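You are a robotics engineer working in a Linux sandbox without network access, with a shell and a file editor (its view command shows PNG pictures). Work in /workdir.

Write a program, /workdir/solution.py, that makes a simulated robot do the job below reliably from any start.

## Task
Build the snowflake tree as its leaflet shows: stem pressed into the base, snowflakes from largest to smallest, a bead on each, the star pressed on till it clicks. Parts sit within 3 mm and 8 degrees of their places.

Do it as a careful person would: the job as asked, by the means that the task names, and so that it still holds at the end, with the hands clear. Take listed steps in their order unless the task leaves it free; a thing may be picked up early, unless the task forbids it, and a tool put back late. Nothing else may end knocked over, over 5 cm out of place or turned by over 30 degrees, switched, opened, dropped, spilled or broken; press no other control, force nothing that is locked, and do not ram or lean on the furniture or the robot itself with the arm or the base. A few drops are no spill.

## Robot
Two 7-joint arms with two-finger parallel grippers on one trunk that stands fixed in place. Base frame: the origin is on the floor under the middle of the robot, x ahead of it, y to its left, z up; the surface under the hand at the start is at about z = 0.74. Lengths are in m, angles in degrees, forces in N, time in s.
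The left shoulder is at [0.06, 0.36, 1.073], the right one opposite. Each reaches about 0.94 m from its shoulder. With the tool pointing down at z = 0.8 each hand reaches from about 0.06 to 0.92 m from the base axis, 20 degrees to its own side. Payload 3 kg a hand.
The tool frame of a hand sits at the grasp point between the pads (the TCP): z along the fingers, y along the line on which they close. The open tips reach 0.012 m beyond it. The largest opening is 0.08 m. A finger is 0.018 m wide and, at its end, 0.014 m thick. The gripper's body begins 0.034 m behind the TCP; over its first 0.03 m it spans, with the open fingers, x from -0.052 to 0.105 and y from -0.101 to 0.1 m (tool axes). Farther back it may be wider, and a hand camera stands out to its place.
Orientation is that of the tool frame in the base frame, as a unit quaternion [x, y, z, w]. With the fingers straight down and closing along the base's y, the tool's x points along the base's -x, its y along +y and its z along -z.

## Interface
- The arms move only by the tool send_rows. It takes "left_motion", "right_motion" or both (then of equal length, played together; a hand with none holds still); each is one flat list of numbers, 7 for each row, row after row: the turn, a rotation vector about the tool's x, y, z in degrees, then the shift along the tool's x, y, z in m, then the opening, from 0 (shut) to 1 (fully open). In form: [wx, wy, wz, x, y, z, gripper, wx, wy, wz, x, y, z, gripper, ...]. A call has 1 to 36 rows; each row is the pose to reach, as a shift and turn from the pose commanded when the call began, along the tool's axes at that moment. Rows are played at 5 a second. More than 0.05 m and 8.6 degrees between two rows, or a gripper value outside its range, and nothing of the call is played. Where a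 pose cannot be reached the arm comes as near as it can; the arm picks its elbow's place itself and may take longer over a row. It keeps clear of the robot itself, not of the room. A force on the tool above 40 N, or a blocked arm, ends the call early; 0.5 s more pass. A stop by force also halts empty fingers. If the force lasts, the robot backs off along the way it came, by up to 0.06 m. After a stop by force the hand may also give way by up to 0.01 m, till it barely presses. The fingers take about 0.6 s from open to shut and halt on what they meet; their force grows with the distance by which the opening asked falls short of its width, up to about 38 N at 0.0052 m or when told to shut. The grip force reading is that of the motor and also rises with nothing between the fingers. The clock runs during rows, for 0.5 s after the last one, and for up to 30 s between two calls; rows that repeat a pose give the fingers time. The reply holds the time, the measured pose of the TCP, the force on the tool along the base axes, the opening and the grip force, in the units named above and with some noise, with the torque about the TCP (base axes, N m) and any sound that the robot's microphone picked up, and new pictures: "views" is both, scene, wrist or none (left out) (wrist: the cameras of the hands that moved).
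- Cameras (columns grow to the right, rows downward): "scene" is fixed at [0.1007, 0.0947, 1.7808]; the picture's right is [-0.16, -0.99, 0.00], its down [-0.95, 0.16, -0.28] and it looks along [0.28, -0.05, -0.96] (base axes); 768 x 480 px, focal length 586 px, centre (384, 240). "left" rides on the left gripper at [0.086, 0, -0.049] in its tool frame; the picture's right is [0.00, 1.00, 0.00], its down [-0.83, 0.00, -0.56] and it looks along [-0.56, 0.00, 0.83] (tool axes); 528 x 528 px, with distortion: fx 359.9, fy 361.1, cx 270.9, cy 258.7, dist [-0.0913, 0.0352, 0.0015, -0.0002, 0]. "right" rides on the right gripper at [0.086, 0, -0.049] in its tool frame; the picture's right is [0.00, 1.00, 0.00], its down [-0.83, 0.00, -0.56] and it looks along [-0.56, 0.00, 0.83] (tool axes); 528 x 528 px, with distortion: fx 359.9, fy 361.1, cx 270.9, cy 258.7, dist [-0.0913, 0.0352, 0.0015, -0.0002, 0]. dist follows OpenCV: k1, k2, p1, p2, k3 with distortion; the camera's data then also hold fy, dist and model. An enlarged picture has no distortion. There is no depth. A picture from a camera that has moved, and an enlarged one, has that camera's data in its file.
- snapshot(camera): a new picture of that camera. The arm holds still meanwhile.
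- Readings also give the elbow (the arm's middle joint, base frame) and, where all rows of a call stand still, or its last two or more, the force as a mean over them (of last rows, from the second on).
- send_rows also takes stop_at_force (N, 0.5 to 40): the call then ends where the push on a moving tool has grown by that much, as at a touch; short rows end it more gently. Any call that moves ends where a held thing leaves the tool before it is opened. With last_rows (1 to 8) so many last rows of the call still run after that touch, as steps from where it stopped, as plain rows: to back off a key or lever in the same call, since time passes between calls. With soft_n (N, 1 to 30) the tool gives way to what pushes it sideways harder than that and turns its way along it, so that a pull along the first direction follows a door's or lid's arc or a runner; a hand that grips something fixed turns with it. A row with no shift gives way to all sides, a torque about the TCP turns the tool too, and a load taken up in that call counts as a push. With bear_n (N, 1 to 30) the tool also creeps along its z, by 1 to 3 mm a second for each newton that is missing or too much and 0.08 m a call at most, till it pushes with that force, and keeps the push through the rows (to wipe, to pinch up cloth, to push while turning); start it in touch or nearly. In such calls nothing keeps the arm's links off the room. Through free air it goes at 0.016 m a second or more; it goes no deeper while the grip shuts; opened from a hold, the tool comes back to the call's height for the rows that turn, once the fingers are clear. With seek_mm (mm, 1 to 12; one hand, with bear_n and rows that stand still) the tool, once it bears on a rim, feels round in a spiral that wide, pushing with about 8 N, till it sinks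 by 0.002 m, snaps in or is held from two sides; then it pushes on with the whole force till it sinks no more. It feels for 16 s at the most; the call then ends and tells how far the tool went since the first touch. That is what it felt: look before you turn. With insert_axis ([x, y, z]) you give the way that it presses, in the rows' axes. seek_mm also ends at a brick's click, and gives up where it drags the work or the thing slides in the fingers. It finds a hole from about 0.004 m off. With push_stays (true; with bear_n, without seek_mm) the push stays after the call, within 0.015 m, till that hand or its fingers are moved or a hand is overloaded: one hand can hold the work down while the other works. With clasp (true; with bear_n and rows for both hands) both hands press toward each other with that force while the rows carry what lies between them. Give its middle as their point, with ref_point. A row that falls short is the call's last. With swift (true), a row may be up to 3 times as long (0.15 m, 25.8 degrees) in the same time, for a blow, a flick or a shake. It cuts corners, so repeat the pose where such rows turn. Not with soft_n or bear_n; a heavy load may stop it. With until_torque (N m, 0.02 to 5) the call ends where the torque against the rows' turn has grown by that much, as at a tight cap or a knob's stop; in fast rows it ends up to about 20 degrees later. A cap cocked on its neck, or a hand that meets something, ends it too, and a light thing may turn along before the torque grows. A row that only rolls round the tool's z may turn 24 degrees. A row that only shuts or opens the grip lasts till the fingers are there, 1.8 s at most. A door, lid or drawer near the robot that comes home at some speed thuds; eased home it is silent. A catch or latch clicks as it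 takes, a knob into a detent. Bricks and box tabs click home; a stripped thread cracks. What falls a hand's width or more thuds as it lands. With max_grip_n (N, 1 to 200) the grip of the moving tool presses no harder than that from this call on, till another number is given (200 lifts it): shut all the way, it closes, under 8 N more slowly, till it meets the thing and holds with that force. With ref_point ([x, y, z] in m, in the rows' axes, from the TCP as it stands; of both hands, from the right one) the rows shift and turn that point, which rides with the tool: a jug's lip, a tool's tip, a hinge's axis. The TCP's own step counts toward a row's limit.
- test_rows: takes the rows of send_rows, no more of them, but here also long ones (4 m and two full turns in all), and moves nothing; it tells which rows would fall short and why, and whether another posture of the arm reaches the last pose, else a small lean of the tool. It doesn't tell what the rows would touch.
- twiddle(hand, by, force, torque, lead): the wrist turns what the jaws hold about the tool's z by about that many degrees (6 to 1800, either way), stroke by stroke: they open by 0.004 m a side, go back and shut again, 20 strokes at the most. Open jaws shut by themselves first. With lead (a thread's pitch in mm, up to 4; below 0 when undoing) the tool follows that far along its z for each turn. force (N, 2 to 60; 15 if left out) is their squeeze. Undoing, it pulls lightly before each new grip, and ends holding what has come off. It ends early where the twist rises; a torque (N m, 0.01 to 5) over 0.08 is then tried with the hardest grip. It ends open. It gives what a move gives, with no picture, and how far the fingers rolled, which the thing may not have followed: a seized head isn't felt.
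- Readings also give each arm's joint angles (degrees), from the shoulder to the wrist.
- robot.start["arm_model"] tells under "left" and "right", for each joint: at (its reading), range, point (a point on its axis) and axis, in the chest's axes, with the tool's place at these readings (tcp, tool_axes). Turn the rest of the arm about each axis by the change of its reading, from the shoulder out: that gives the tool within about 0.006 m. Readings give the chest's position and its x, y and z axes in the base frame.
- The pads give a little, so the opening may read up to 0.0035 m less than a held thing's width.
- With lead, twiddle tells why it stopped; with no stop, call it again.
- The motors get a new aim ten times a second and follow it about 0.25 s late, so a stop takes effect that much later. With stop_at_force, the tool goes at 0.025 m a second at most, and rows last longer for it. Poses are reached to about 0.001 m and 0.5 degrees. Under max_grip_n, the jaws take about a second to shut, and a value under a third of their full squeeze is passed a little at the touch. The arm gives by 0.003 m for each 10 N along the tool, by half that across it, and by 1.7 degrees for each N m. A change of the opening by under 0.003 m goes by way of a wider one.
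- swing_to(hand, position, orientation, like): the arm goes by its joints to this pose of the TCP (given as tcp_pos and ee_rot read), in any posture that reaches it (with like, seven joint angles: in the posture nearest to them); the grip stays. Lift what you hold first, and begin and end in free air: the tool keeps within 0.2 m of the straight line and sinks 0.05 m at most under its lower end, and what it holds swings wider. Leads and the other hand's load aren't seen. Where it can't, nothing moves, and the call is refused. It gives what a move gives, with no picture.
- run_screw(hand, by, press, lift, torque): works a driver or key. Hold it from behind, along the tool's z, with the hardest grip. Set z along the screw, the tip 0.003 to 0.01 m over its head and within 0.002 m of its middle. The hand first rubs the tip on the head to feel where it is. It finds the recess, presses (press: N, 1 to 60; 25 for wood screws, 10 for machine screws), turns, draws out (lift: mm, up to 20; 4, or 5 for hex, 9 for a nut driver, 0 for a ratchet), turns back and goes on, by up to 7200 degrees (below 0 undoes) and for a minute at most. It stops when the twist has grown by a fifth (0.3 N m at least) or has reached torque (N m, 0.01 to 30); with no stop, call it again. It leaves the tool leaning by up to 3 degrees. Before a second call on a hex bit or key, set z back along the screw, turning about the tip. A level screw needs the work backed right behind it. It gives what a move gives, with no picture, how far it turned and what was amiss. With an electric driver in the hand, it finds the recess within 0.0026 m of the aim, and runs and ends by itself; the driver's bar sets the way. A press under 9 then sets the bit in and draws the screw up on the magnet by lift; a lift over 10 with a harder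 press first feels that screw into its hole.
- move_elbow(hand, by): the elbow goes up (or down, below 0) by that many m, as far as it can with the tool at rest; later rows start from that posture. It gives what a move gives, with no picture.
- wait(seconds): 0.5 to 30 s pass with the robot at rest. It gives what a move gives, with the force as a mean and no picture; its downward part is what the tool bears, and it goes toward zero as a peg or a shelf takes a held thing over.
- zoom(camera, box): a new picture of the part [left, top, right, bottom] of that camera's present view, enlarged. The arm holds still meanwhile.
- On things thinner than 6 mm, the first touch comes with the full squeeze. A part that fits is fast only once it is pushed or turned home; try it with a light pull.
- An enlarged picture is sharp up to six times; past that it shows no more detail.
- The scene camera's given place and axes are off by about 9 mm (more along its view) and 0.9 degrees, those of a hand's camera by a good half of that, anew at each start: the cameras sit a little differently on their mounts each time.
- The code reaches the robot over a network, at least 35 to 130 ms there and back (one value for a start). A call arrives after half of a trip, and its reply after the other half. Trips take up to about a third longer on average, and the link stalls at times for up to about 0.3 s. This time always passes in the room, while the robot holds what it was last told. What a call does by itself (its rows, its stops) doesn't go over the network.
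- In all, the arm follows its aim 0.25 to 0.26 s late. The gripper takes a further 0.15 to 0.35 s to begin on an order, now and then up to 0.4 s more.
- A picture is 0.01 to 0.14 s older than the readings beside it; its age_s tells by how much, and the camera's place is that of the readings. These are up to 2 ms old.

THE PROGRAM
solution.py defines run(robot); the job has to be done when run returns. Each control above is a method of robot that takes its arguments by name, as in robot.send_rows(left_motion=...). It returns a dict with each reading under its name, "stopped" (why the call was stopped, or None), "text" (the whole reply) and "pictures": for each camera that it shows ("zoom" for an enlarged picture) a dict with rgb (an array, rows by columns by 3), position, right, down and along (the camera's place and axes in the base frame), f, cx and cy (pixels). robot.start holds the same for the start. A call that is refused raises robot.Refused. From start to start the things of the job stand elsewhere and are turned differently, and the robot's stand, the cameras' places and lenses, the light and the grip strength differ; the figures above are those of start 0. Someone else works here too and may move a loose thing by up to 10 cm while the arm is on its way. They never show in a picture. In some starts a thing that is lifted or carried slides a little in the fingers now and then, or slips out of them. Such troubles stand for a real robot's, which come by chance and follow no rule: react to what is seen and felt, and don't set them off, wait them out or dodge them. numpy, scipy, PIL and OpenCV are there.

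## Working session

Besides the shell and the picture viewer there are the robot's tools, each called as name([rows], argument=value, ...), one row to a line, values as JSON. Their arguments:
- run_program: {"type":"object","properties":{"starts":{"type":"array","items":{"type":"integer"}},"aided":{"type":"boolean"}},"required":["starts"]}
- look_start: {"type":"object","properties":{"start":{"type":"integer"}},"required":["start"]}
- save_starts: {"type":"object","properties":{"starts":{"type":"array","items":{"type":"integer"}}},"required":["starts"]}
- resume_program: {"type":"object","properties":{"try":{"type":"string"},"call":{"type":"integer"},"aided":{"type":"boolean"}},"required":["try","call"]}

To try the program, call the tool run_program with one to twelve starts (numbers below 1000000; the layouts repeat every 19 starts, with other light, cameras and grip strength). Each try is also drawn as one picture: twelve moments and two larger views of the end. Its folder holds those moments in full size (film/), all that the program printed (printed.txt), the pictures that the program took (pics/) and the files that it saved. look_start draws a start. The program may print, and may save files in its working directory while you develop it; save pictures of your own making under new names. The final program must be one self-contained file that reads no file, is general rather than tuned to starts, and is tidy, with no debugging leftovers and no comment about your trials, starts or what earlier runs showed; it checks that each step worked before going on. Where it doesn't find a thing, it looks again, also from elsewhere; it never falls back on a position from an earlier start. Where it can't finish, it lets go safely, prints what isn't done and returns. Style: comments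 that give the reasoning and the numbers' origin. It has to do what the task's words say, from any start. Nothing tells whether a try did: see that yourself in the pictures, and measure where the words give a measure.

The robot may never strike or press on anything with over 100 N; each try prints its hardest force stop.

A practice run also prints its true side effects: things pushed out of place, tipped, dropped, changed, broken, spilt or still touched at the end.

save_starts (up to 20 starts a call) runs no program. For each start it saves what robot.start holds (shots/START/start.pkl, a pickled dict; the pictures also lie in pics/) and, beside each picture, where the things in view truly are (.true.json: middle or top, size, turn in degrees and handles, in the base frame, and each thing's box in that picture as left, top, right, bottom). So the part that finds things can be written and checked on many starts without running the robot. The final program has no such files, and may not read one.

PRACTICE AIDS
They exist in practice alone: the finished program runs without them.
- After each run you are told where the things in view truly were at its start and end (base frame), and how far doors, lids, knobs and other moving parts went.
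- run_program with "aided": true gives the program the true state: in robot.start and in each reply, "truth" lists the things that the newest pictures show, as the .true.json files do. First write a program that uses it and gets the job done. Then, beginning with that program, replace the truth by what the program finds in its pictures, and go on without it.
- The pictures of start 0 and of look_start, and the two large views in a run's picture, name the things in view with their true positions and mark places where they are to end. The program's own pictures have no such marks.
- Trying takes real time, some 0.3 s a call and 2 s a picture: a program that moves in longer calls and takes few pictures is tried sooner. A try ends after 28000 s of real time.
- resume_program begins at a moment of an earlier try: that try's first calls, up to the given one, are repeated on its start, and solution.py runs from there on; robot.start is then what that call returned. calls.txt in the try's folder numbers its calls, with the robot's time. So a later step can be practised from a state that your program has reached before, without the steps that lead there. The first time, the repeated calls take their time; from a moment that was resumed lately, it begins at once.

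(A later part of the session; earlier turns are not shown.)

```bash
cd /workdir; cat dev/p3_shapes.py dev/p4_world.py
```

```text
# ------------------------------------------------------------------ the parts' shapes, and fitting them to pictures
# Sizes were measured in enlarged pictures of the kit. A part's z axis is the one that ends along the stem.

def ring(radius, height, sides=24):
    angles = np.arange(sides) * 2 * np.pi / sides
    return np.column_stack([radius * np.cos(angles), radius * np.sin(angles), np.full(sides, height)])


def lathed(*profile):
    """Corners of the convex round body with these (radius, height) pairs, given in mm."""
    return np.vstack([ring(radius / 1000, height / 1000) for radius, height in profile])


def plate(corners, thickness):
    return np.array([[x, y, z] for x, y in corners for z in (-thickness / 2, thickness / 2)])


def box(*spans):
    """Corners of the box with these spans along x, y and z, given in mm."""
    return np.array(list(itertools.product(*spans))) / 1000


class Shape:
    """A part as a union of convex pieces.

    step: it looks the same after a turn of so many degrees about z (0: round); flips: also upside down.
    hole: the radius and height of a dark opening in its top.
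    """

    def __init__(self, kind, colour, pieces, step=0, flips=False, hole=None):
        self.kind, self.colour, self.pieces, self.step, self.flips, self.hole = kind, colour, pieces, step, flips, hole
        self.corners = np.vstack(pieces)
        self.radius = np.linalg.norm(self.corners[:, :2], axis=1).max()
        self.bottom, self.top = self.corners[:, 2].min(), self.corners[:, 2].max()

    def upright(self, place):
        """The same placing, with z turned upward if the shape cannot tell."""
        return place @ pose(turn_about("x", 180)) if self.flips and place[2, 2] < 0 else place

    def like(self, before, place):
        """The same placing, but turned about z as it was before if the shape is round."""
        return place if self.step else pose(turn_between(before[:3, 2], place[:3, 2]) @ before[:3, :3], place[:3, 3])


def flake_shape(colour, radius):
    """Six arms, each a bar with a diamond at its end and two branches, on a hub. One tip lies along x."""
    bar = max(0.085, 0.003 / radius)
    arm = [[(0, bar), (0.8, bar), (0.8, -bar), (0, -bar)],
           [(1, 0), (0.82, 0.145), (0.66, 0), (0.82, -0.145)],
           [(0.37, 0), (0.495, 0.24), (0.655, 0.295), (0.64, 0.14), (0.56, 0)],
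           [(0.37, 0), (0.495, -0.24), (0.655, -0.295), (0.64, -0.14), (0.56, 0)]]
    pieces = [plate(np.array(corners) * radius, 0.004) @ turn_about("z", angle).T
              for corners in arm for angle in range(0, 360, 60)]
    return Shape("flake", colour, pieces + [lathed((12.2, -2), (12.2, 2))], step=60, flips=True)


def star_shape():
    """Five points in the x-z plane, on a socket that opens downward. The origin is the star's middle."""
    kite = np.array([(0, 0), (-0.0073, 0.010), (0, 0.026), (0.0073, 0.010)])
    upward = plate(kite, 0.0105) @ turn_about("x", 90).T
    return Shape("star", "gold", [upward @ turn_about("y", angle).T for angle in range(0, 360, 72)]
                 + [lathed((6.5, -36), (6.5, -10))], step=180)


def bare_stem(lowest):
    """The stem from that height up."""
    return Shape("stem", "wood", [lathed((3.5, 1000 * lowest), (3.5, 165), (1.3, 170))])


FLAKES = [flake_shape(("green", "white")[level % 2], 0.057 - 0.005 * level) for level in range(7)]
# A bead is a ball of 21 mm, cut flat to 15 mm.
BEAD = Shape("bead", "red", [lathed(*((np.sqrt(10.5 ** 2 - z ** 2), z) for z in np.linspace(-7.5, 7.5, 7)))],
             flips=True, hole=(0.00475, 0.0075))
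BASE = Shape("base", "white", [lathed((50, -22), (50, -3), (47, 0))], hole=(0.004, 0.0))
# The stem's origin is the shoulder under its collar; the pin below it goes into the base.
STEM = Shape("stem", "wood", bare_stem(-0.015).pieces + [lathed((12, 0), (11, 24))])
# The collar is as brown as the mat, but stands out while it is held over the white base.
STEM_OVER_BASE = [(bare_stem(0.024), np.eye(4)), (Shape("stem", "tinted", STEM.pieces[1:]), np.eye(4))]
STAR = star_shape()
MAT = Shape("mat", "mat", [plate(itertools.product(*np.outer(MAT_SIZE, (-0.5, 0.5))), MAT_THICKNESS)
                           - UP * MAT_THICKNESS / 2])
# Shares of an outline that lie on edges. A part in plain view gives 0.6 to 0.95; one that is half hidden or
# lies over its own colour gives about half of that; a place without it next to nothing.
FAINT_FIT, GOOD_FIT, PLAIN_FIT = 0.2, 0.45, 0.8


def cover(mask, pieces, place, view):
    """Fill in the mask where convex pieces show in the view. Returns each one's outline, as corners and as pixels."""
    hulls = []
    for piece in pieces:
        pixels = np.clip(view.project(apply(place, piece)), -1e5, 1e5)
        order = cv2.convexHull(pixels.astype(np.float32), returnPoints=False).ravel()
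        cv2.fillConvexPoly(mask, np.round(pixels[order] * 16).astype(np.int32), 1, shift=4)
        hulls.append((piece[order], pixels[order]))
    return hulls


def hide(pieces, place, views, margin=3):
    """Mark what lies behind these pieces, or within so many pixels of them, as hidden in the views."""
    for view in views:
        mask = np.zeros_like(view.hidden)
        cover(mask, pieces, place, view)
        view.hidden |= cv2.dilate(mask, disc(margin))


def outline(shape, place, view):
    """Points (in the part's frame) along the shape's outline in the view, with outward normals in the picture."""
    mask = np.zeros_like(view.hidden)
    hulls = cover(mask, shape.pieces, place, view)
    starts, pixels = (np.vstack([hull[i] for hull in hulls]) for i in (0, 1))
    spans, runs = (np.vstack([np.roll(hull[i], -1, axis=0) - hull[i] for hull in hulls]) for i in (0, 1))
    lengths = np.minimum(np.linalg.norm(runs, axis=1), 2000)
    stations = np.linspace(0, lengths.sum(), int(np.clip(lengths.sum() / 2, 40, 900)), endpoint=False)
    edge = np.minimum(np.searchsorted(np.cumsum(lengths), stations, "right"), len(lengths) - 1)
    points = starts[edge] + spans[edge] * (1 - (np.cumsum(lengths)[edge] - stations) / (lengths[edge] + 1e-9))[:, None]
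    normals = unit(runs[edge])[:, ::-1] * [1, -1]
    outside = sample(mask, view.project(apply(place, points)) + 2 * normals, cv2.INTER_NEAREST) == 0
    return points[outside], normals[outside]


def rim(radius, height, place, view):
    """The same for a circle round the part's axis."""
    points = ring(radius, height, int(np.clip(3 * radius * view.pixels_per_metre(place[:3, 3]), 28, 300)))
    pixels = view.project(apply(place, points))
    normals = unit(np.roll(pixels, -1, axis=0) - np.roll(pixels, 1, axis=0))[:, ::-1] * [1, -1]
    return points, normals * np.sign(np.sum(normals * (pixels - pixels.mean(axis=0))))


def contours(shape, place, view):
    """The lines that the shape should show: their points and normals, and the image that has an edge there."""
    points, normals = outline(shape, place, view)
    facing = unit(view.eye - place[:3, 3]) @ place[:3, 2]
    if shape.hole is None:
        return [(points, normals, view.score(shape.colour))]
    radius, height = shape.hole[0], shape.hole[1] * np.sign(facing)
    if shape is BEAD and view.pixels_per_metre(place[:3, 3]) > 4000 and abs(facing) > 0.2:
        # From near by, a bead's glossy end mirrors things of any colour; but both its rims are plain to see.
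        ball = abs(points[:, 2] - height) > 0.001
        return [(points[ball], normals[ball], view.score(shape.colour)),
                (*rim(radius, height, place, view), view.logs), (*rim(0.00735, height, place, view), view.logs)]
    # A hole is darker than its rim. Seen edge-on it is no guide, and counts as not found.
    return [(points, normals, view.score(shape.colour)),
            (*rim(radius, height, place, view), -view.light * (abs(facing) > 0.2))]


def nearest_edges(image, pixels, normals, reach, width):
    """How far along each normal the image falls off, within `reach` pixels and over `width`, and whether it does.

    In an image of several channels, any change counts as a fall.
    """
    step = max(reach / 12, 0.4)
    span = max(2, round(width / step))
    stations = (np.arange(25 + span) - 12 - span / 2) * step
    profiles = sample(image, pixels[:, None] + normals[:, None] * stations[:, None])
    falls, steps = profiles[:, :-span] - profiles[:, span:], -np.diff(profiles, axis=1)
    if image.ndim == 3:
        falls, steps = np.tanh(2 * np.linalg.norm(falls, axis=-1)), np.linalg.norm(steps, axis=-1)
    best = np.argmax(falls * (1 - 0.5 * np.linspace(-1, 1, 25) ** 2), axis=1)
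    window = best[:, None] + np.arange(span)
    steps = np.maximum(np.take_along_axis(steps, window, axis=1), 1e-6)
    return (steps * (stations[window] + step / 2)).sum(axis=1) / steps.sum(axis=1), falls[range(len(best)), best] > 0.3


def fit_once(group, guess, views, doubt, pivot, reach, heights):
    """Move a rigid group of shapes, each with its seat in the group, till their outlines lie on the pictures' edges.

    doubt: how far it may be from the guess, in degrees about and in mm along the axes of `pivot`.
    heights: a map of the things that may hide some of it, or None.
    Returns the placing and the share of the outline in view that lies on an edge; none counts if the
    outline does not hold the shape's colour.
    """
    relative = np.linalg.inv(pivot) @ guess
    doubt = np.concatenate([np.radians(doubt[:3]), np.array(doubt[3:]) / 1000, [0.7]])
    values = np.zeros(7)  # the last is how many pixels blur and colour thresholds swell an outline

    def placed(trial):
        return pivot @ pose(turn_by(trial[:3]), trial[3:6]) @ relative

    def misses(trial):
        place = placed(trial)
        return np.concatenate([np.sum((view.project(apply(place, points)) - edges) * normals, axis=1) + swell * trial[6]
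                               for view, points, normals, edges, swell in matches])

    for window in np.geomspace(reach, 0.001, 7 + (group[0][0] is BEAD)):
        matches, weights, hits, inside, whole = [], [], [], [], 0
        for view, (shape, seat) in itertools.product(views, group):
            place = placed(values) @ seat
            scale = view.pixels_per_metre(apply(place, shape.corners.mean(axis=0)))
            for (points, normals, image), swell in zip(contours(shape, place, view), (1, 0, 0)):
                pixels = view.project(apply(place, points))
                shown = view.shows(pixels) & (heights is None or in_sight(apply(place, points), view.eye, heights))
                whole += len(shown)
                # A bead's two rims, 2.6 mm apart, would be mixed up till its outline has placed it.
                if shown.sum() < 8 or (image.ndim == 3 and window > 0.002):
                    continue
                points, pixels, normals = points[shown], pixels[shown], normals[shown]
                # An edge is about three pixels wide, or 0.4 mm where a shadow softens it.
                offsets, found = nearest_edges(image, pixels, normals, window * scale, max(3, 0.0004 * scale))
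                matches.append((view, apply(seat, points), normals, pixels + normals * offsets[:, None], swell))
                strays = offsets - swell * values[6]
                # Errors along an outline go together, so a whole outline counts as 25 measurements.
                weight = 25 / len(shown) / max(1.0, 0.0003 * scale) ** 2
                weights.append(found * weight / (1 + (strays / max(1.2, 0.6 * window * scale)) ** 2) ** 2)
                hits.append(found & (abs(strays) < max(1.2, (0.0004 if shape is BEAD else 0.0007) * scale)))
                if swell:
                    inside.append(sample(image, pixels - normals * max(1.5, 0.0015 * scale)))
        if not inside or sum(map(len, hits)) < 0.05 * whole:
            return guess, 0.0
        values = improve(misses, values, np.concatenate(weights), np.zeros(7), doubt)
    return placed(values), float(np.concatenate(hits).mean() * ramp(np.concatenate(inside).mean(), 0.2, 0.4))


def alone(shape):
    return [(shape, np.eye(4))]


def fit(group, guess, views, doubt, turns=(), pivot=None, reach=0.005, heights=None):
    """The best fit from the guess and from these turns of it (degrees about the pivot's axes, likeliest first).

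    The pivot is by default the base's axes at the group's origin.
    """
    pivot = pose(place=guess[:3, 3]) if pivot is None else pivot
    best = guess, 0.0
    for turn in [(0, 0, 0), *turns]:
        start = pivot @ pose(turn_by(np.radians(turn))) @ np.linalg.inv(pivot) @ guess
        place, quality = fit_once(group, start, views, doubt, pivot, reach, heights)
        if quality > best[1] + 0.04:
            best = place, quality
        if best[1] > PLAIN_FIT:
            break
    return best


def tilts(*angles):
    """Turns by these angles about six level axes."""
    return [towards(way) * angle for angle in angles for way in range(0, 360, 60)]


def spins(*angles):
    """Turns by these angles about the upright, either way."""
    return [UP * angle * way for angle in angles for way in (1, -1)]


# ------------------------------------------------------------------ the table and what is on it
# Maps have one cell for each 2 mm square of the table in reach; rows run along x and columns along y.

CELL = 0.002
MAP_CORNER = np.array([0.0, -0.8])
MAP_SHAPE = (650, 800)
CELL_PLACES = np.stack(np.indices(MAP_SHAPE), axis=-1) * CELL + MAP_CORNER


def cell_of(points):
    cells = np.round((np.asarray(points)[..., :2] - MAP_CORNER) / CELL).astype(int)
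    return tuple(np.moveaxis(np.clip(cells, 0, np.array(MAP_SHAPE) - 1), -1, 0))


def within(point, radius):
    return np.linalg.norm(CELL_PLACES - point[:2], axis=-1) < radius


def widened(heights, by):
    return cv2.dilate(heights, disc(round(by / CELL)))


def in_sight(points, eye, heights):
    """Which of these points are not hidden from the eye by what the map has within 15 cm of them."""
    rays = points[:, None] + unit(eye - points)[:, None] * np.geomspace(0.003, 0.15, 30)[:, None]
    return np.all(heights[cell_of(rays)] < rays[..., 2] + 0.001, axis=1)


def stamp(heights, shape, place, corner=MAP_CORNER):
    """Raise the map to the top of each of the shape's pieces."""
    for piece in shape.pieces:
        points = apply(place, piece)
        cells = (points[:, :2] - corner) / CELL
        first = np.maximum(cells.min(axis=0).astype(int), 0)
        window = heights[tuple(map(slice, first, np.maximum(cells.max(axis=0).astype(int) + 2, first)))]
        if window.size:
            hull = cv2.convexHull(np.round((cells - first)[:, ::-1] * 16).astype(np.int32))
            mask = cv2.fillConvexPoly(np.zeros(window.shape, np.uint8), hull, 1, shift=4)
            np.maximum(window, mask * points[:, 2].max(), out=window)


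WHOLE_MAP = np.s_[0:MAP_SHAPE[0], 0:MAP_SHAPE[1]]


def window_round(area, margin):
    """The part of the map that holds this area and so many cells around it."""
    return tuple(slice(max(cells.min() - margin, 0), cells.max() + margin) for cells in np.nonzero(area))


def from_above(view, colour, height, window=WHOLE_MAP):
    """The view's score for that colour on the level plane at that height, and where it shows that plane."""
    places, frame = CELL_PLACES[window], view.frame
    camera = np.array([[view.focal[0], 0, view.centre[0]], [0, view.focal[1], view.centre[1]], [0, 0, 1]])
    plane = np.column_stack([[0, CELL, 0], [CELL, 0, 0], np.append(places[0, 0], height) - frame[:3, 3]])
    shown = (view.hidden == 0).astype(np.float32)
    layers = cv2.warpPerspective(cv2.merge([view.score(colour) * shown, shown]), camera @ frame[:3, :3].T @ plane,
                                 places.shape[1::-1], flags=cv2.INTER_LINEAR | cv2.WARP_INVERSE_MAP)
    return np.moveaxis(layers, -1, 0)


def agreement(views, colour, height, window=WHOLE_MAP):
    """Mean score over the views that show a cell: high only where the colour really lies at that height."""
    score, shown = sum(from_above(view, colour, height, window) for view in views)
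    return score / np.maximum(shown, 1)


def find_mat(views, height):
    """The mat's middle and turn as a pose, or None if the views do not show all of it."""
    mask = cv2.morphologyEx((agreement(views, "mat", height) > 0.5).astype(np.uint8), cv2.MORPH_OPEN, disc(3))
    points = CELL_PLACES[largest_patch(mask > 0)]
    if len(points) * CELL ** 2 < 0.5 * MAT_SIZE.prod():
        return None
    middle, sides, turn = cv2.minAreaRect(points.astype(np.float32))
    turn = wrapped(turn + (90 if sides[0] > sides[1] else 0), 180)
    return pose(turn_about("z", turn), [*middle, height]) if abs(np.sort(sides) - MAT_SIZE).max() < 0.06 else None


def find_leaflet(taken, area):
    """The middle of the leaflet's foot as a pose, x to the rear: the best straight edge of its width. Or None."""
    half = round(LEAFLET_WIDTH / 2 / CELL) + 12
    window = window_round(area, half)
    offsets = (np.stack(np.indices((2 * half + 1,) * 2), axis=-1) - half) * CELL
    best, foot = 0.5, None  # a clean edge gives 1
    for turn in np.arange(-35, 35, 0.5):
        behind, along = np.moveaxis(offsets @ turn_about("z", turn)[:2, :2], -1, 0)
        inside = (abs(behind - 0.01) < 0.01) & (abs(along) < LEAFLET_WIDTH / 2)
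        around = (abs(behind) < 0.02) & (abs(along) < LEAFLET_WIDTH / 2 + 0.02) & ~inside
        match = cv2.filter2D(taken[window], cv2.CV_32F, inside / inside.sum() - around / around.sum()) * area[window]
        if match.max() > best:
            spot = CELL_PLACES[window].reshape(-1, 2)[np.argmax(match)]
            best, foot = match.max(), pose(turn_about("z", turn), [*spot, 0])
    return foot


def map_ground(views, mat):
    """Heights of the table, the mat and what stands beside it."""
    table = mat[2, 3] - MAT_THICKNESS
    ahead, aside = np.moveaxis((CELL_PLACES - mat[:2, 3]) @ mat[:2, :2], -1, 0)
    off_mat = np.maximum(abs(ahead) - MAT_SIZE[0] / 2, abs(aside) - MAT_SIZE[1] / 2)
    # A cell that any view shows as bare table has nothing on it. Of the others, the leaflets and the printer
    # are grey or white. Before the mat there is only the table's edge.
    bare = functools.reduce(np.maximum, (from_above(view, "table", table)[0] for view in views)) > 0.5
    taken = ~bare & (agreement(views, "white", table) > 0.3) & (off_mat > 0.003) & (ahead > -MAT_SIZE[0] / 2)
    taken = cv2.morphologyEx(taken.astype(np.uint8), cv2.MORPH_OPEN, disc(2))
    taken = cv2.morphologyEx(taken, cv2.MORPH_CLOSE, disc(4))
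    foot = find_leaflet(taken, (ahead > 0) & (off_mat < 0.2) & (abs(aside) < MAT_SIZE[1] / 2))
    # The printer stands beside the mat; what is behind it may be as tall as a leaflet.
    tall = (ahead > MAT_SIZE[0] / 2 + 0.1) | (abs(aside) < MAT_SIZE[1] / 2)
    rise = cv2.morphologyEx(taken, cv2.MORPH_OPEN, disc(7)) * np.where(tall, LEAFLET_HEIGHT, CLUTTER_HEIGHT)
    if foot is not None:  # it is some 6 mm thick, and hides the table behind it and a wedge at each side
        behind, along = np.moveaxis((CELL_PLACES - foot[:2, 3]) @ foot[:2, :2], -1, 0)
        beside = abs(along) - LEAFLET_WIDTH / 2
        rise[(behind > -0.02) & (beside < 0.02 + 2 * behind) & (beside < 0.1)] = 0
        sheet = (behind > -0.001) & (beside < 0.003)
        rise[sheet] = np.minimum(0.006 + behind[sheet] * np.tan(np.radians(60)), LEAFLET_HEIGHT)
    # The mat is mapped 1 mm small: beads lean on its edge, and a finger may graze that.
    return (table + np.maximum(rise, (off_mat < -0.001) * MAT_THICKNESS)).astype(np.float32)


def rests(shape):
    """The ways a part can lie: its turn, its origin's height over the ground, and heights at which it shows.

    The kit holds flakes on 12 mm posts and the stem in a 16 mm block. A lying stem rests on collar and tip,
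    and a fallen star may stand on two points. The last way is the flattest.
    """
    level = np.eye(3)
    return {
        "flake": [(level, 0.014, [0.016], range(0, 60, 10)), (level, 0.002, [0.004], range(0, 60, 10))],
        "bead": [(level, 0.0075, [0.004], [0])],
        "base": [(level, 0.022, [0.022], [0])],
        "stem": [(level, 0.016, [0.06, 0.09, 0.12, 0.15], [0]),
                 (turn_about("y", 93.5), 0.012, [0.007], range(0, 360, 6))],
        "star": [(level, 0.036, [0.03, 0.045], range(0, 180, 15)),
                 (turn_about("y", 72), 0.021, [0.015, 0.03], range(0, 360, 15)),
                 (turn_about("x", 90), 0.006, [0.008], range(0, 360, 15))],
    }[shape.kind]


def sightings(shape, views, world, area, count, support=0.0):
    """The `count` likeliest placings of a shape in an area of the map, from matching its plan to the colours.

    support: the height over the mat of what it lies on.
    """
    half = round(np.linalg.norm(shape.corners, axis=1).max() / CELL) + 6
    window = window_round(area, half)
    found = []
    for turn, lift, levels, yaws in rests(shape):
        evidence = np.mean([agreement(views, shape.colour, world.mat[2, 3] + support + level, window)
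                            for level in levels], axis=0)
        if shape is BEAD:  # the round corners of the other job's red card would pass for beads
            card = cv2.morphologyEx((evidence > 0.5).astype(np.uint8), cv2.MORPH_OPEN, disc(10))
            evidence *= cv2.dilate(card, disc(15)) == 0
        matches = []
        for yaw in yaws:
            plan = np.zeros((2 * half + 1,) * 2, np.float32)
            stamp(plan, shape, pose(turn_about("z", yaw) @ turn, UP * lift), np.full(2, -half * CELL))
            inside = plan > max(min(levels) - 0.005, 0)
            around = (cv2.dilate(inside.astype(np.uint8), disc(4)) > 0) & ~inside
            matches.append(cv2.filter2D(evidence, -1, inside / inside.sum() - around / around.sum()))
        best = np.max(matches, axis=0) * area[window]
        for row, column in np.argwhere((best > 0.15) & (best == cv2.dilate(best, disc(6)))):
            spot = CELL_PLACES[window][row, column]
            yaw = yaws[np.argmax([match[row, column] for match in matches])]
            found.append((best[row, column],
                          pose(turn_about("z", yaw) @ turn, [*spot, world.level_at(spot) + support + lift])))
    return [place for _, place in sorted(found, key=lambda entry: -entry[0])[:count]]


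def find_all(shape, views, world, area, wanted, support=0.0):
    """Up to `wanted` separate placings of the shape that fit the views well, best first."""
    # A bead's plan says nothing about its axis; other parts may be propped up on something.
    turns = tilts(45, 90) if shape is BEAD else tilts(15) if support else ()
    fits, doubt, heights = [], [20, 20, 20, 5, 5, 6], world.blinds()
    for seed in sightings(shape, views, world, area, wanted + 3, support):
        showing = [view for view in views if view.shows(view.project(seed[:3, 3]))]
        fits.append(fit(alone(shape), seed, showing, doubt, turns, heights=heights))
        if shape is STAR:  # only the socket tells which of its points is the top
            fits[-1] = max((fit(alone(STAR), fits[-1][0] @ pose(turn_about("y", turn)), showing, doubt, heights=heights)
                            for turn in range(0, 360, 72)), key=lambda entry: entry[1])
        if wanted == 1 and fits[-1][1] > PLAIN_FIT:
            break
    places = []
    for place, quality in sorted(fits, key=lambda entry: -entry[1]):
        if (quality > GOOD_FIT and area[cell_of(place[:3, 3])]
                and all(difference(place, other)[0] > 0.015 for other in places)):
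            places.append(world.rested(shape, shape.upright(place)))
    return places[:wanted]


class Part:
    """A loose part and where it was last seen."""

    def __init__(self, name, shape, place):
        self.name, self.shape, self.place = name, shape, place


class World:
    """What is known of the table: the ground, the loose parts and the tree so far."""

    def __init__(self):
        self.mat = None
        self.ground = np.full(MAP_SHAPE, TABLE_GUESS + LEAFLET_HEIGHT, np.float32)  # till it is mapped
        self.fixtures = np.zeros(MAP_SHAPE, np.float32)  # the posts and blocks that hold the parts
        self.loose = []
        self.tree = None  # the top of the base's hole, turned as the mat is
        self.sway = np.zeros(3)  # how far the stem's tip is off the upright: it has a degree of play in the base
        self.built = []  # shapes on the tree, each with its seat in the tree's frame

    @property
    def swayed_tree(self):
        return pose(turn_between(UP, unit(UP * STEM.top + self.sway)) @ self.tree[:3, :3], self.tree[:3, 3])

    def on_mat(self, points, margin=0.0):
        local = (np.asarray(points)[..., :2] - self.mat[:2, 3]) @ self.mat[:2, :2]
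        return np.all(abs(local) < MAT_SIZE / 2 + margin, axis=-1)

    def level_at(self, point):
        return self.mat[2, 3] - (0.0 if self.on_mat(point) else MAT_THICKNESS)

    def room_on_mat(self, heights):
        """For each cell, how far the bare mat extends round it on that map."""
        return ndimage.distance_transform_edt(abs(heights - self.mat[2, 3]) < 0.001) * CELL

    def forget(self, part):
        self.loose = [other for other in self.loose if other is not part]

    def rested(self, shape, place):
        """The placing made exact where it is within the fit's error of lying flat on its support."""
        for turn, lift, _, _ in rests(shape):
            up = place[:3, :3] @ turn.T @ UP
            height = self.level_at(place[:3, 3]) + lift
            if angle_between(up, UP) < (11 if shape is BEAD else 4) and abs(place[2, 3] - height) < 0.003:
                return pose(turn_between(up, UP) @ place[:3, :3], [*place[:2, 3], height])
        return place

    def grounded(self, shape, place, eye):
        """One view tells distance poorly. Move the part along the line of sight onto the ground, if that is near."""
        lowest = min(apply(place, shape.corners), key=lambda corner: corner[2])
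        rise, sight = self.level_at(lowest) - lowest[2], place[:3, 3] - eye
        return shifted(place, sight * rise / sight[2]) if abs(rise) < 0.005 else place

    def note_fixture(self, part):
        """A part that stands clear of the ground stands on something that will stay there."""
        sizes = {"flake": (0.011, 0.020), "stem": (0.026, 0.016), "star": (0.004, 0.014)}  # radius and height
        if part.shape.kind in sizes and part.place[2, 3] > self.mat[2, 3] + 0.012:
            radius, top = sizes[part.shape.kind]
            self.fixtures[within(part.place[:3, 3], radius)] = self.mat[2, 3] + top

    def heights(self, without=None, built=None):
        """The height map, less one loose part, with the tree as built so far or as given."""
        heights = np.maximum(self.ground, self.fixtures)
        for part in self.loose:
            if part is not without:
                stamp(heights, part.shape, part.place)
        for shape, seat in self.built if built is None else built:
            stamp(heights, shape, self.swayed_tree @ seat)
        return heights

    def blinds(self, part=None):
        """What may hide that part from a camera: the height map without it, widened by the map's error."""
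        return widened(self.heights(part), CELL)
```

```bash
cd /workdir; cat dev/p1_pictures.py dev/p2_calib.py | head -300
```

```text
# ------------------------------------------------------------------ poses and pictures
# A pose is a 4x4 matrix in the base frame.

UP = np.array([0.0, 0.0, 1.0])


def pose(turn=np.eye(3), place=(0, 0, 0)):
    result = np.eye(4)
    result[:3, :3], result[:3, 3] = turn, place
    return result


def turn_about(axis, degrees):
    return turn_by(np.eye(3)["xyz".index(axis)] * np.radians(degrees))


def turn_by(vector):
    return cv2.Rodrigues(np.asarray(vector, float))[0]


def cross(a, b):
    """As numpy's, which is many times slower on single vectors."""
    return np.array([a[1] * b[2] - a[2] * b[1], a[2] * b[0] - a[0] * b[2], a[0] * b[1] - a[1] * b[0]])


def turn_between(start, end):
    """The least turn that takes the unit vector `start` to `end`."""
    normal = cross(start, end)
    size = np.linalg.norm(normal)
    return turn_by(normal / max(size, 1e-9) * np.arctan2(size, start @ end))


def apply(transform, points):
    return np.asarray(points, float) @ transform[:3, :3].T + transform[:3, 3]


def shifted(transform, by):
    return pose(transform[:3, :3], transform[:3, 3] + by)


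def unit(vector):
    return vector / np.maximum(np.linalg.norm(vector, axis=-1, keepdims=True), 1e-12)


def angle_between(first, second):
    return np.degrees(np.arccos(np.clip(first @ second, -1, 1)))


def bearing(vector):
    return np.degrees(np.arctan2(vector[1], vector[0]))


def towards(degrees):
    return turn_about("z", degrees)[:, 0]


def wrapped(degrees, period=360):
    return (degrees + period / 2) % period - period / 2


def apart(first, second):
    """Distance of two points as seen from above."""
    return float(np.hypot(first[0] - second[0], first[1] - second[1]))


def difference(first, second):
    """Distance and angle between two poses."""
    cosine = (np.trace(first[:3, :3].T @ second[:3, :3]) - 1) / 2
    return np.linalg.norm(first[:3, 3] - second[:3, 3]), np.degrees(np.arccos(np.clip(cosine, -1, 1)))


def hand_turn(heading, lean=0.0):
    """Fingers down and the camera toward `heading`; `lean` swings the fingers toward the camera's side."""
    return turn_about("z", heading) @ turn_about("y", -lean) @ turn_about("x", 180)


def sample(image, pixels, how=cv2.INTER_LINEAR):
    """The image's values at an array of (column, row) places."""
    flat = np.asarray(pixels, np.float32).reshape(-1, 2)
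    grid = np.resize(flat, (len(flat) // 1024 + 1, 1024, 2))  # remap takes no side longer than 32767
    values = cv2.remap(image, grid, None, how, borderMode=cv2.BORDER_REPLICATE)
    return values.reshape(-1, *image.shape[2:])[:len(flat)].reshape(np.shape(pixels)[:-1] + image.shape[2:])


def ramp(values, zero, one):
    return np.clip((values - zero) / (one - zero), 0, 1).astype(np.float32)


def disc(radius):
    return cv2.getStructuringElement(cv2.MORPH_ELLIPSE, (2 * radius + 1, 2 * radius + 1))


def largest_patch(mask):
    labels, count = ndimage.label(mask)
    return labels == 1 + np.argmax(np.bincount(labels.ravel())[1:]) if count else mask


class Lens:
    """What is learnt about one camera during the run: its true seat on its mount, and its colour cast."""

    def __init__(self):
        self.seat = np.eye(4)
        self.doubt = 0.007  # how far off a thing near the camera may seem
        self.cast = np.zeros(2)


class View:
    """A picture without distortion, in colour ratios that shade and exposure leave alone.

    warm = ln(R/G) and yellow = ln(G/B) are 0 on white. The mat reads MAT_COLOUR, the table about
    (0.14, 0.24) and the stem (0.22, 0.38); beads are over 0.5 in warm, green is under -0.15 and gold
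    is over 0.5 in yellow.
    """

    def __init__(self, picture, lens):
        self.lens = lens
        axes = Rotation.from_matrix(np.column_stack([picture["right"], picture["down"], picture["along"]]))
        self.given = pose(axes.as_matrix(), picture["position"])
        self.focal = np.array([picture["f"], picture.get("fy", picture["f"])], float)
        self.centre = np.array([picture["cx"], picture["cy"]], float) - 0.5
        rgb = np.asarray(picture["rgb"], np.float32)
        if "dist" in picture:
            matrix = np.array([[self.focal[0], 0, self.centre[0]], [0, self.focal[1], self.centre[1]], [0, 0, 1]])
            rgb = cv2.undistort(rgb, matrix, np.asarray(picture["dist"], float))
        self.size = np.array(rgb.shape[1::-1])
        self.light = np.log(rgb.mean(axis=2) + 4)
        self.logs = np.log(cv2.GaussianBlur(rgb, (0, 0), 0.7) + 4)  # the 4 keeps the grain of dark pixels down
        self.hidden = np.zeros(self.light.shape, np.uint8)  # where a hand is in the way
        self.scores = {}

    @property
    def ratios(self):
        return self.logs[..., :2] - self.logs[..., 1:]

    @property
    def frame(self):
        return self.given @ self.lens.seat

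    @property
    def eye(self):
        return self.frame[:3, 3]

    def project(self, points):
        frame = self.frame
        local = (points - frame[:3, 3]) @ frame[:3, :3]
        return local[..., :2] / np.maximum(local[..., 2:], 0.005) * self.focal + self.centre

    def rays(self, pixels):
        flat = (np.asarray(pixels, float) - self.centre) / self.focal
        return np.concatenate([flat, np.ones(flat.shape[:-1] + (1,))], axis=-1) @ self.frame[:3, :3].T

    def at_height(self, pixels, height):
        """Where the rays through these pixels meet the level plane at that height."""
        rays = self.rays(pixels)
        return self.eye + rays * ((height - self.eye[2]) / np.minimum(rays[..., 2:], -1e-3))

    def pixels_per_metre(self, point):
        return self.focal[0] / max((np.asarray(point) - self.eye) @ self.frame[:3, 2], 0.005)

    def shows(self, pixels, border=2):
        """Which of these pixels lie in the picture and not behind a hand."""
        inside = np.all((pixels >= border) & (pixels <= self.size - 1 - border), axis=-1)
        return inside & (sample(self.hidden, pixels, cv2.INTER_NEAREST) == 0)

    def learn_cast(self):
        """Take the camera's colour cast from the mat: the commonest colour that is near enough to the mat's."""
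        off = cv2.GaussianBlur(self.ratios, (0, 0), 2)[self.hidden == 0] - MAT_COLOUR
        off = off[(abs(off).max(axis=1) < 0.15) & (self.light[self.hidden == 0] < np.median(self.light))]
        counts, warm, yellow = np.histogram2d(*off.T, bins=60, range=[(-0.15, 0.15)] * 2)
        row, column = np.unravel_index(np.argmax(ndimage.gaussian_filter(counts, 1)), counts.shape)
        self.lens.cast = np.array([warm[row:row + 2].mean(), yellow[column:column + 2].mean()])
        self.scores.clear()

    def score(self, colour):
        """How well each pixel matches that colour, from 0 to 1; 0.5 lies about midway to what surrounds it."""
        if colour not in self.scores:
            ratios = cv2.GaussianBlur(self.ratios, (0, 0), 1.5) if colour in ("mat", "table") else self.ratios
            warm, yellow = np.moveaxis(ratios - self.lens.cast, -1, 0)
            self.scores[colour] = COLOURS[colour](warm, yellow)
        return self.scores[colour]


COLOURS = {
    "mat": lambda warm, yellow: ramp(np.hypot(warm - MAT_COLOUR[0], yellow - MAT_COLOUR[1]), 0.09, 0.02),
    "table": lambda warm, yellow: ramp(np.hypot(warm - 0.14, yellow - 0.25), 0.10, 0.04),
    "white": lambda warm, yellow: ramp(np.hypot(warm, yellow), 0.20, 0.04),
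    "tinted": lambda warm, yellow: ramp(np.hypot(warm, yellow), 0.04, 0.30),
    "green": lambda warm, yellow: ramp(warm, 0.10, -0.14),
    "red": lambda warm, yellow: ramp(warm - yellow, 0.10, 0.45),
    "wood": lambda warm, yellow: ramp(yellow, 0.23, 0.36),
    "gold": lambda warm, yellow: ramp(yellow - warm, 0.10, 0.32),
}


# ------------------------------------------------------------------ camera calibration
# A hand camera sits about 5 mm and half a degree off its given place, more along its view, and the holes
# allow under 3 mm. The mat's inch grid serves as the calibration target.

def improve(misses, values, weights, expected, doubt):
    """One Gauss-Newton step on the weighted misses, with a normal prior (expected, doubt) on the values."""
    now = misses(values)
    slopes = np.column_stack([(misses(values + nudge) - now) / 1e-5 for nudge in np.eye(len(values)) * 1e-5])
    stiffness = slopes.T @ (slopes * weights[:, None]) + np.diag(doubt ** -2.0)
    return values - np.linalg.solve(stiffness, slopes.T @ (weights * now) + (values - expected) / doubt ** 2)


def grid_marks(view, most=900):
    """Pixels on the mat's thin bright grid lines, and the direction of the line at each."""
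    def slope(rows, columns):
        return ndimage.gaussian_filter(view.light, 1.1, order=(rows, columns))

    xx, xy, yy = slope(0, 2), slope(1, 1), slope(2, 0)
    spread = np.hypot((xx - yy) / 2, xy)
    sharp, blunt = (xx + yy) / 2 - spread, (xx + yy) / 2 + spread
    line = np.arctan2(xy, (xx - yy) / 2) / 2
    across = np.stack([-np.sin(line), np.cos(line)], axis=-1)
    offset = -(slope(0, 1) * across[..., 0] + slope(1, 0) * across[..., 1]) / np.minimum(sharp, -1e-6)
    on_mat = cv2.erode(largest_patch(view.score("mat") > 0.5).astype(np.uint8), disc(5)) > 0
    rows, columns = np.nonzero(on_mat & (abs(offset) < 0.6) & (sharp < -0.004) & (abs(blunt) < -0.4 * sharp))
    # Of the stronger half, which is clear of the grain, take marks evenly from the whole picture.
    strong = np.nonzero(sharp[rows, columns] <= np.median(sharp[rows, columns]))[0] if len(rows) else rows
    chosen = strong[::len(strong) // most + 1]
    rows, columns = rows[chosen], columns[chosen]
    across = across[rows, columns]
    pixels = np.column_stack([columns, rows]) + across * offset[rows, columns, None]
    return pixels, across[:, ::-1] * [1, -1]


def calibrate(views, lens):
    """Set the seat of the views' camera. Returns the mat's height and turn, and the share of marks that fit.

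    The values are the seat's turn and shift, and the mat's height, turn and grid phase. Views are added
    one by one, so that each starts within half a square of where the earlier ones put the lines.
    """
    batch = []

    def places(values):
        """For each view and family of lines, how far across the grid its marks lie."""
        lens.seat = pose(turn_by(values[:3]), values[3:6])
        return [((view.at_height(pixels, values[6]) - middle) @ turn_by(UP * values[7]))[:, axis] - values[8 + axis]
                for view, pixels, axis in batch]

    def wave(place):
        return np.exp(2j * np.pi * place / GRID_PITCH).mean()

    def phase(place):
        return np.angle(wave(place)) / (2 * np.pi) * GRID_PITCH

    expected = np.array([0, 0, 0, 0, 0, 0, TABLE_GUESS + MAT_THICKNESS, 0, 0, 0])
    doubt = np.array([0.006, 0.006, 0.006, 0.004, 0.004, 0.012, 0.005, 10, 10, 10])
    values = expected.copy()
    lens.seat = np.eye(4)
    for view in views:
        pixels, along = grid_marks(view)
        points = view.at_height(pixels, values[6])
        steps = view.at_height(pixels + along, values[6]) - points
        directions = np.arctan2(steps[:, 1], steps[:, 0])
        turn = values[7] if batch else np.angle(np.exp(4j * directions).sum()) / 4
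        families = [pixels[abs(np.cos(directions - turn)) < 0.23], pixels[abs(np.sin(directions - turn)) < 0.23]]
        if min(map(len, families)) < 50:
            continue
        batch += [(view, families[0], 0), (view, families[1], 1)]
        if len(batch) == 2:
            # The seat's error along the view scales the grid by up to a tenth: search it, with the mat's turn.
            middle = points.mean(axis=0)
            trials = [expected + [0, 0, 0, 0, 0, back, 0, turn + more, 0, 0]
                      for back in np.arange(-0.04, 0.041, 0.004) for more in np.arange(-0.03, 0.031, 0.01)]
            values = max(trials, key=lambda trial: sum(abs(wave(place)) for place in places(trial)))
            values[8:] = [phase(place) for place in places(values)]
        for reach in (0.004, 0.003, 0.002, 0.001, 0.0007, 0.0007):
            now = places(values)
            strays = np.concatenate([wrapped(place - phase(place), GRID_PITCH) for place in now])
            lines = np.concatenate([np.round((place - phase(place)) / GRID_PITCH) * GRID_PITCH for place in now])
            weights = 0.002 ** -2 / (1 + (strays / reach) ** 2) ** 2
            values = improve(lambda trial: np.concatenate(places(trial)) - lines, values, weights, expected, doubt)
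    if len(batch) < 8:
        return expected[6], 0.0, 0.0
    share = min(np.mean(abs(wrapped(place, GRID_PITCH)) < 0.0008) for place in places(values))
    return values[6], np.degrees(values[7]), share
```

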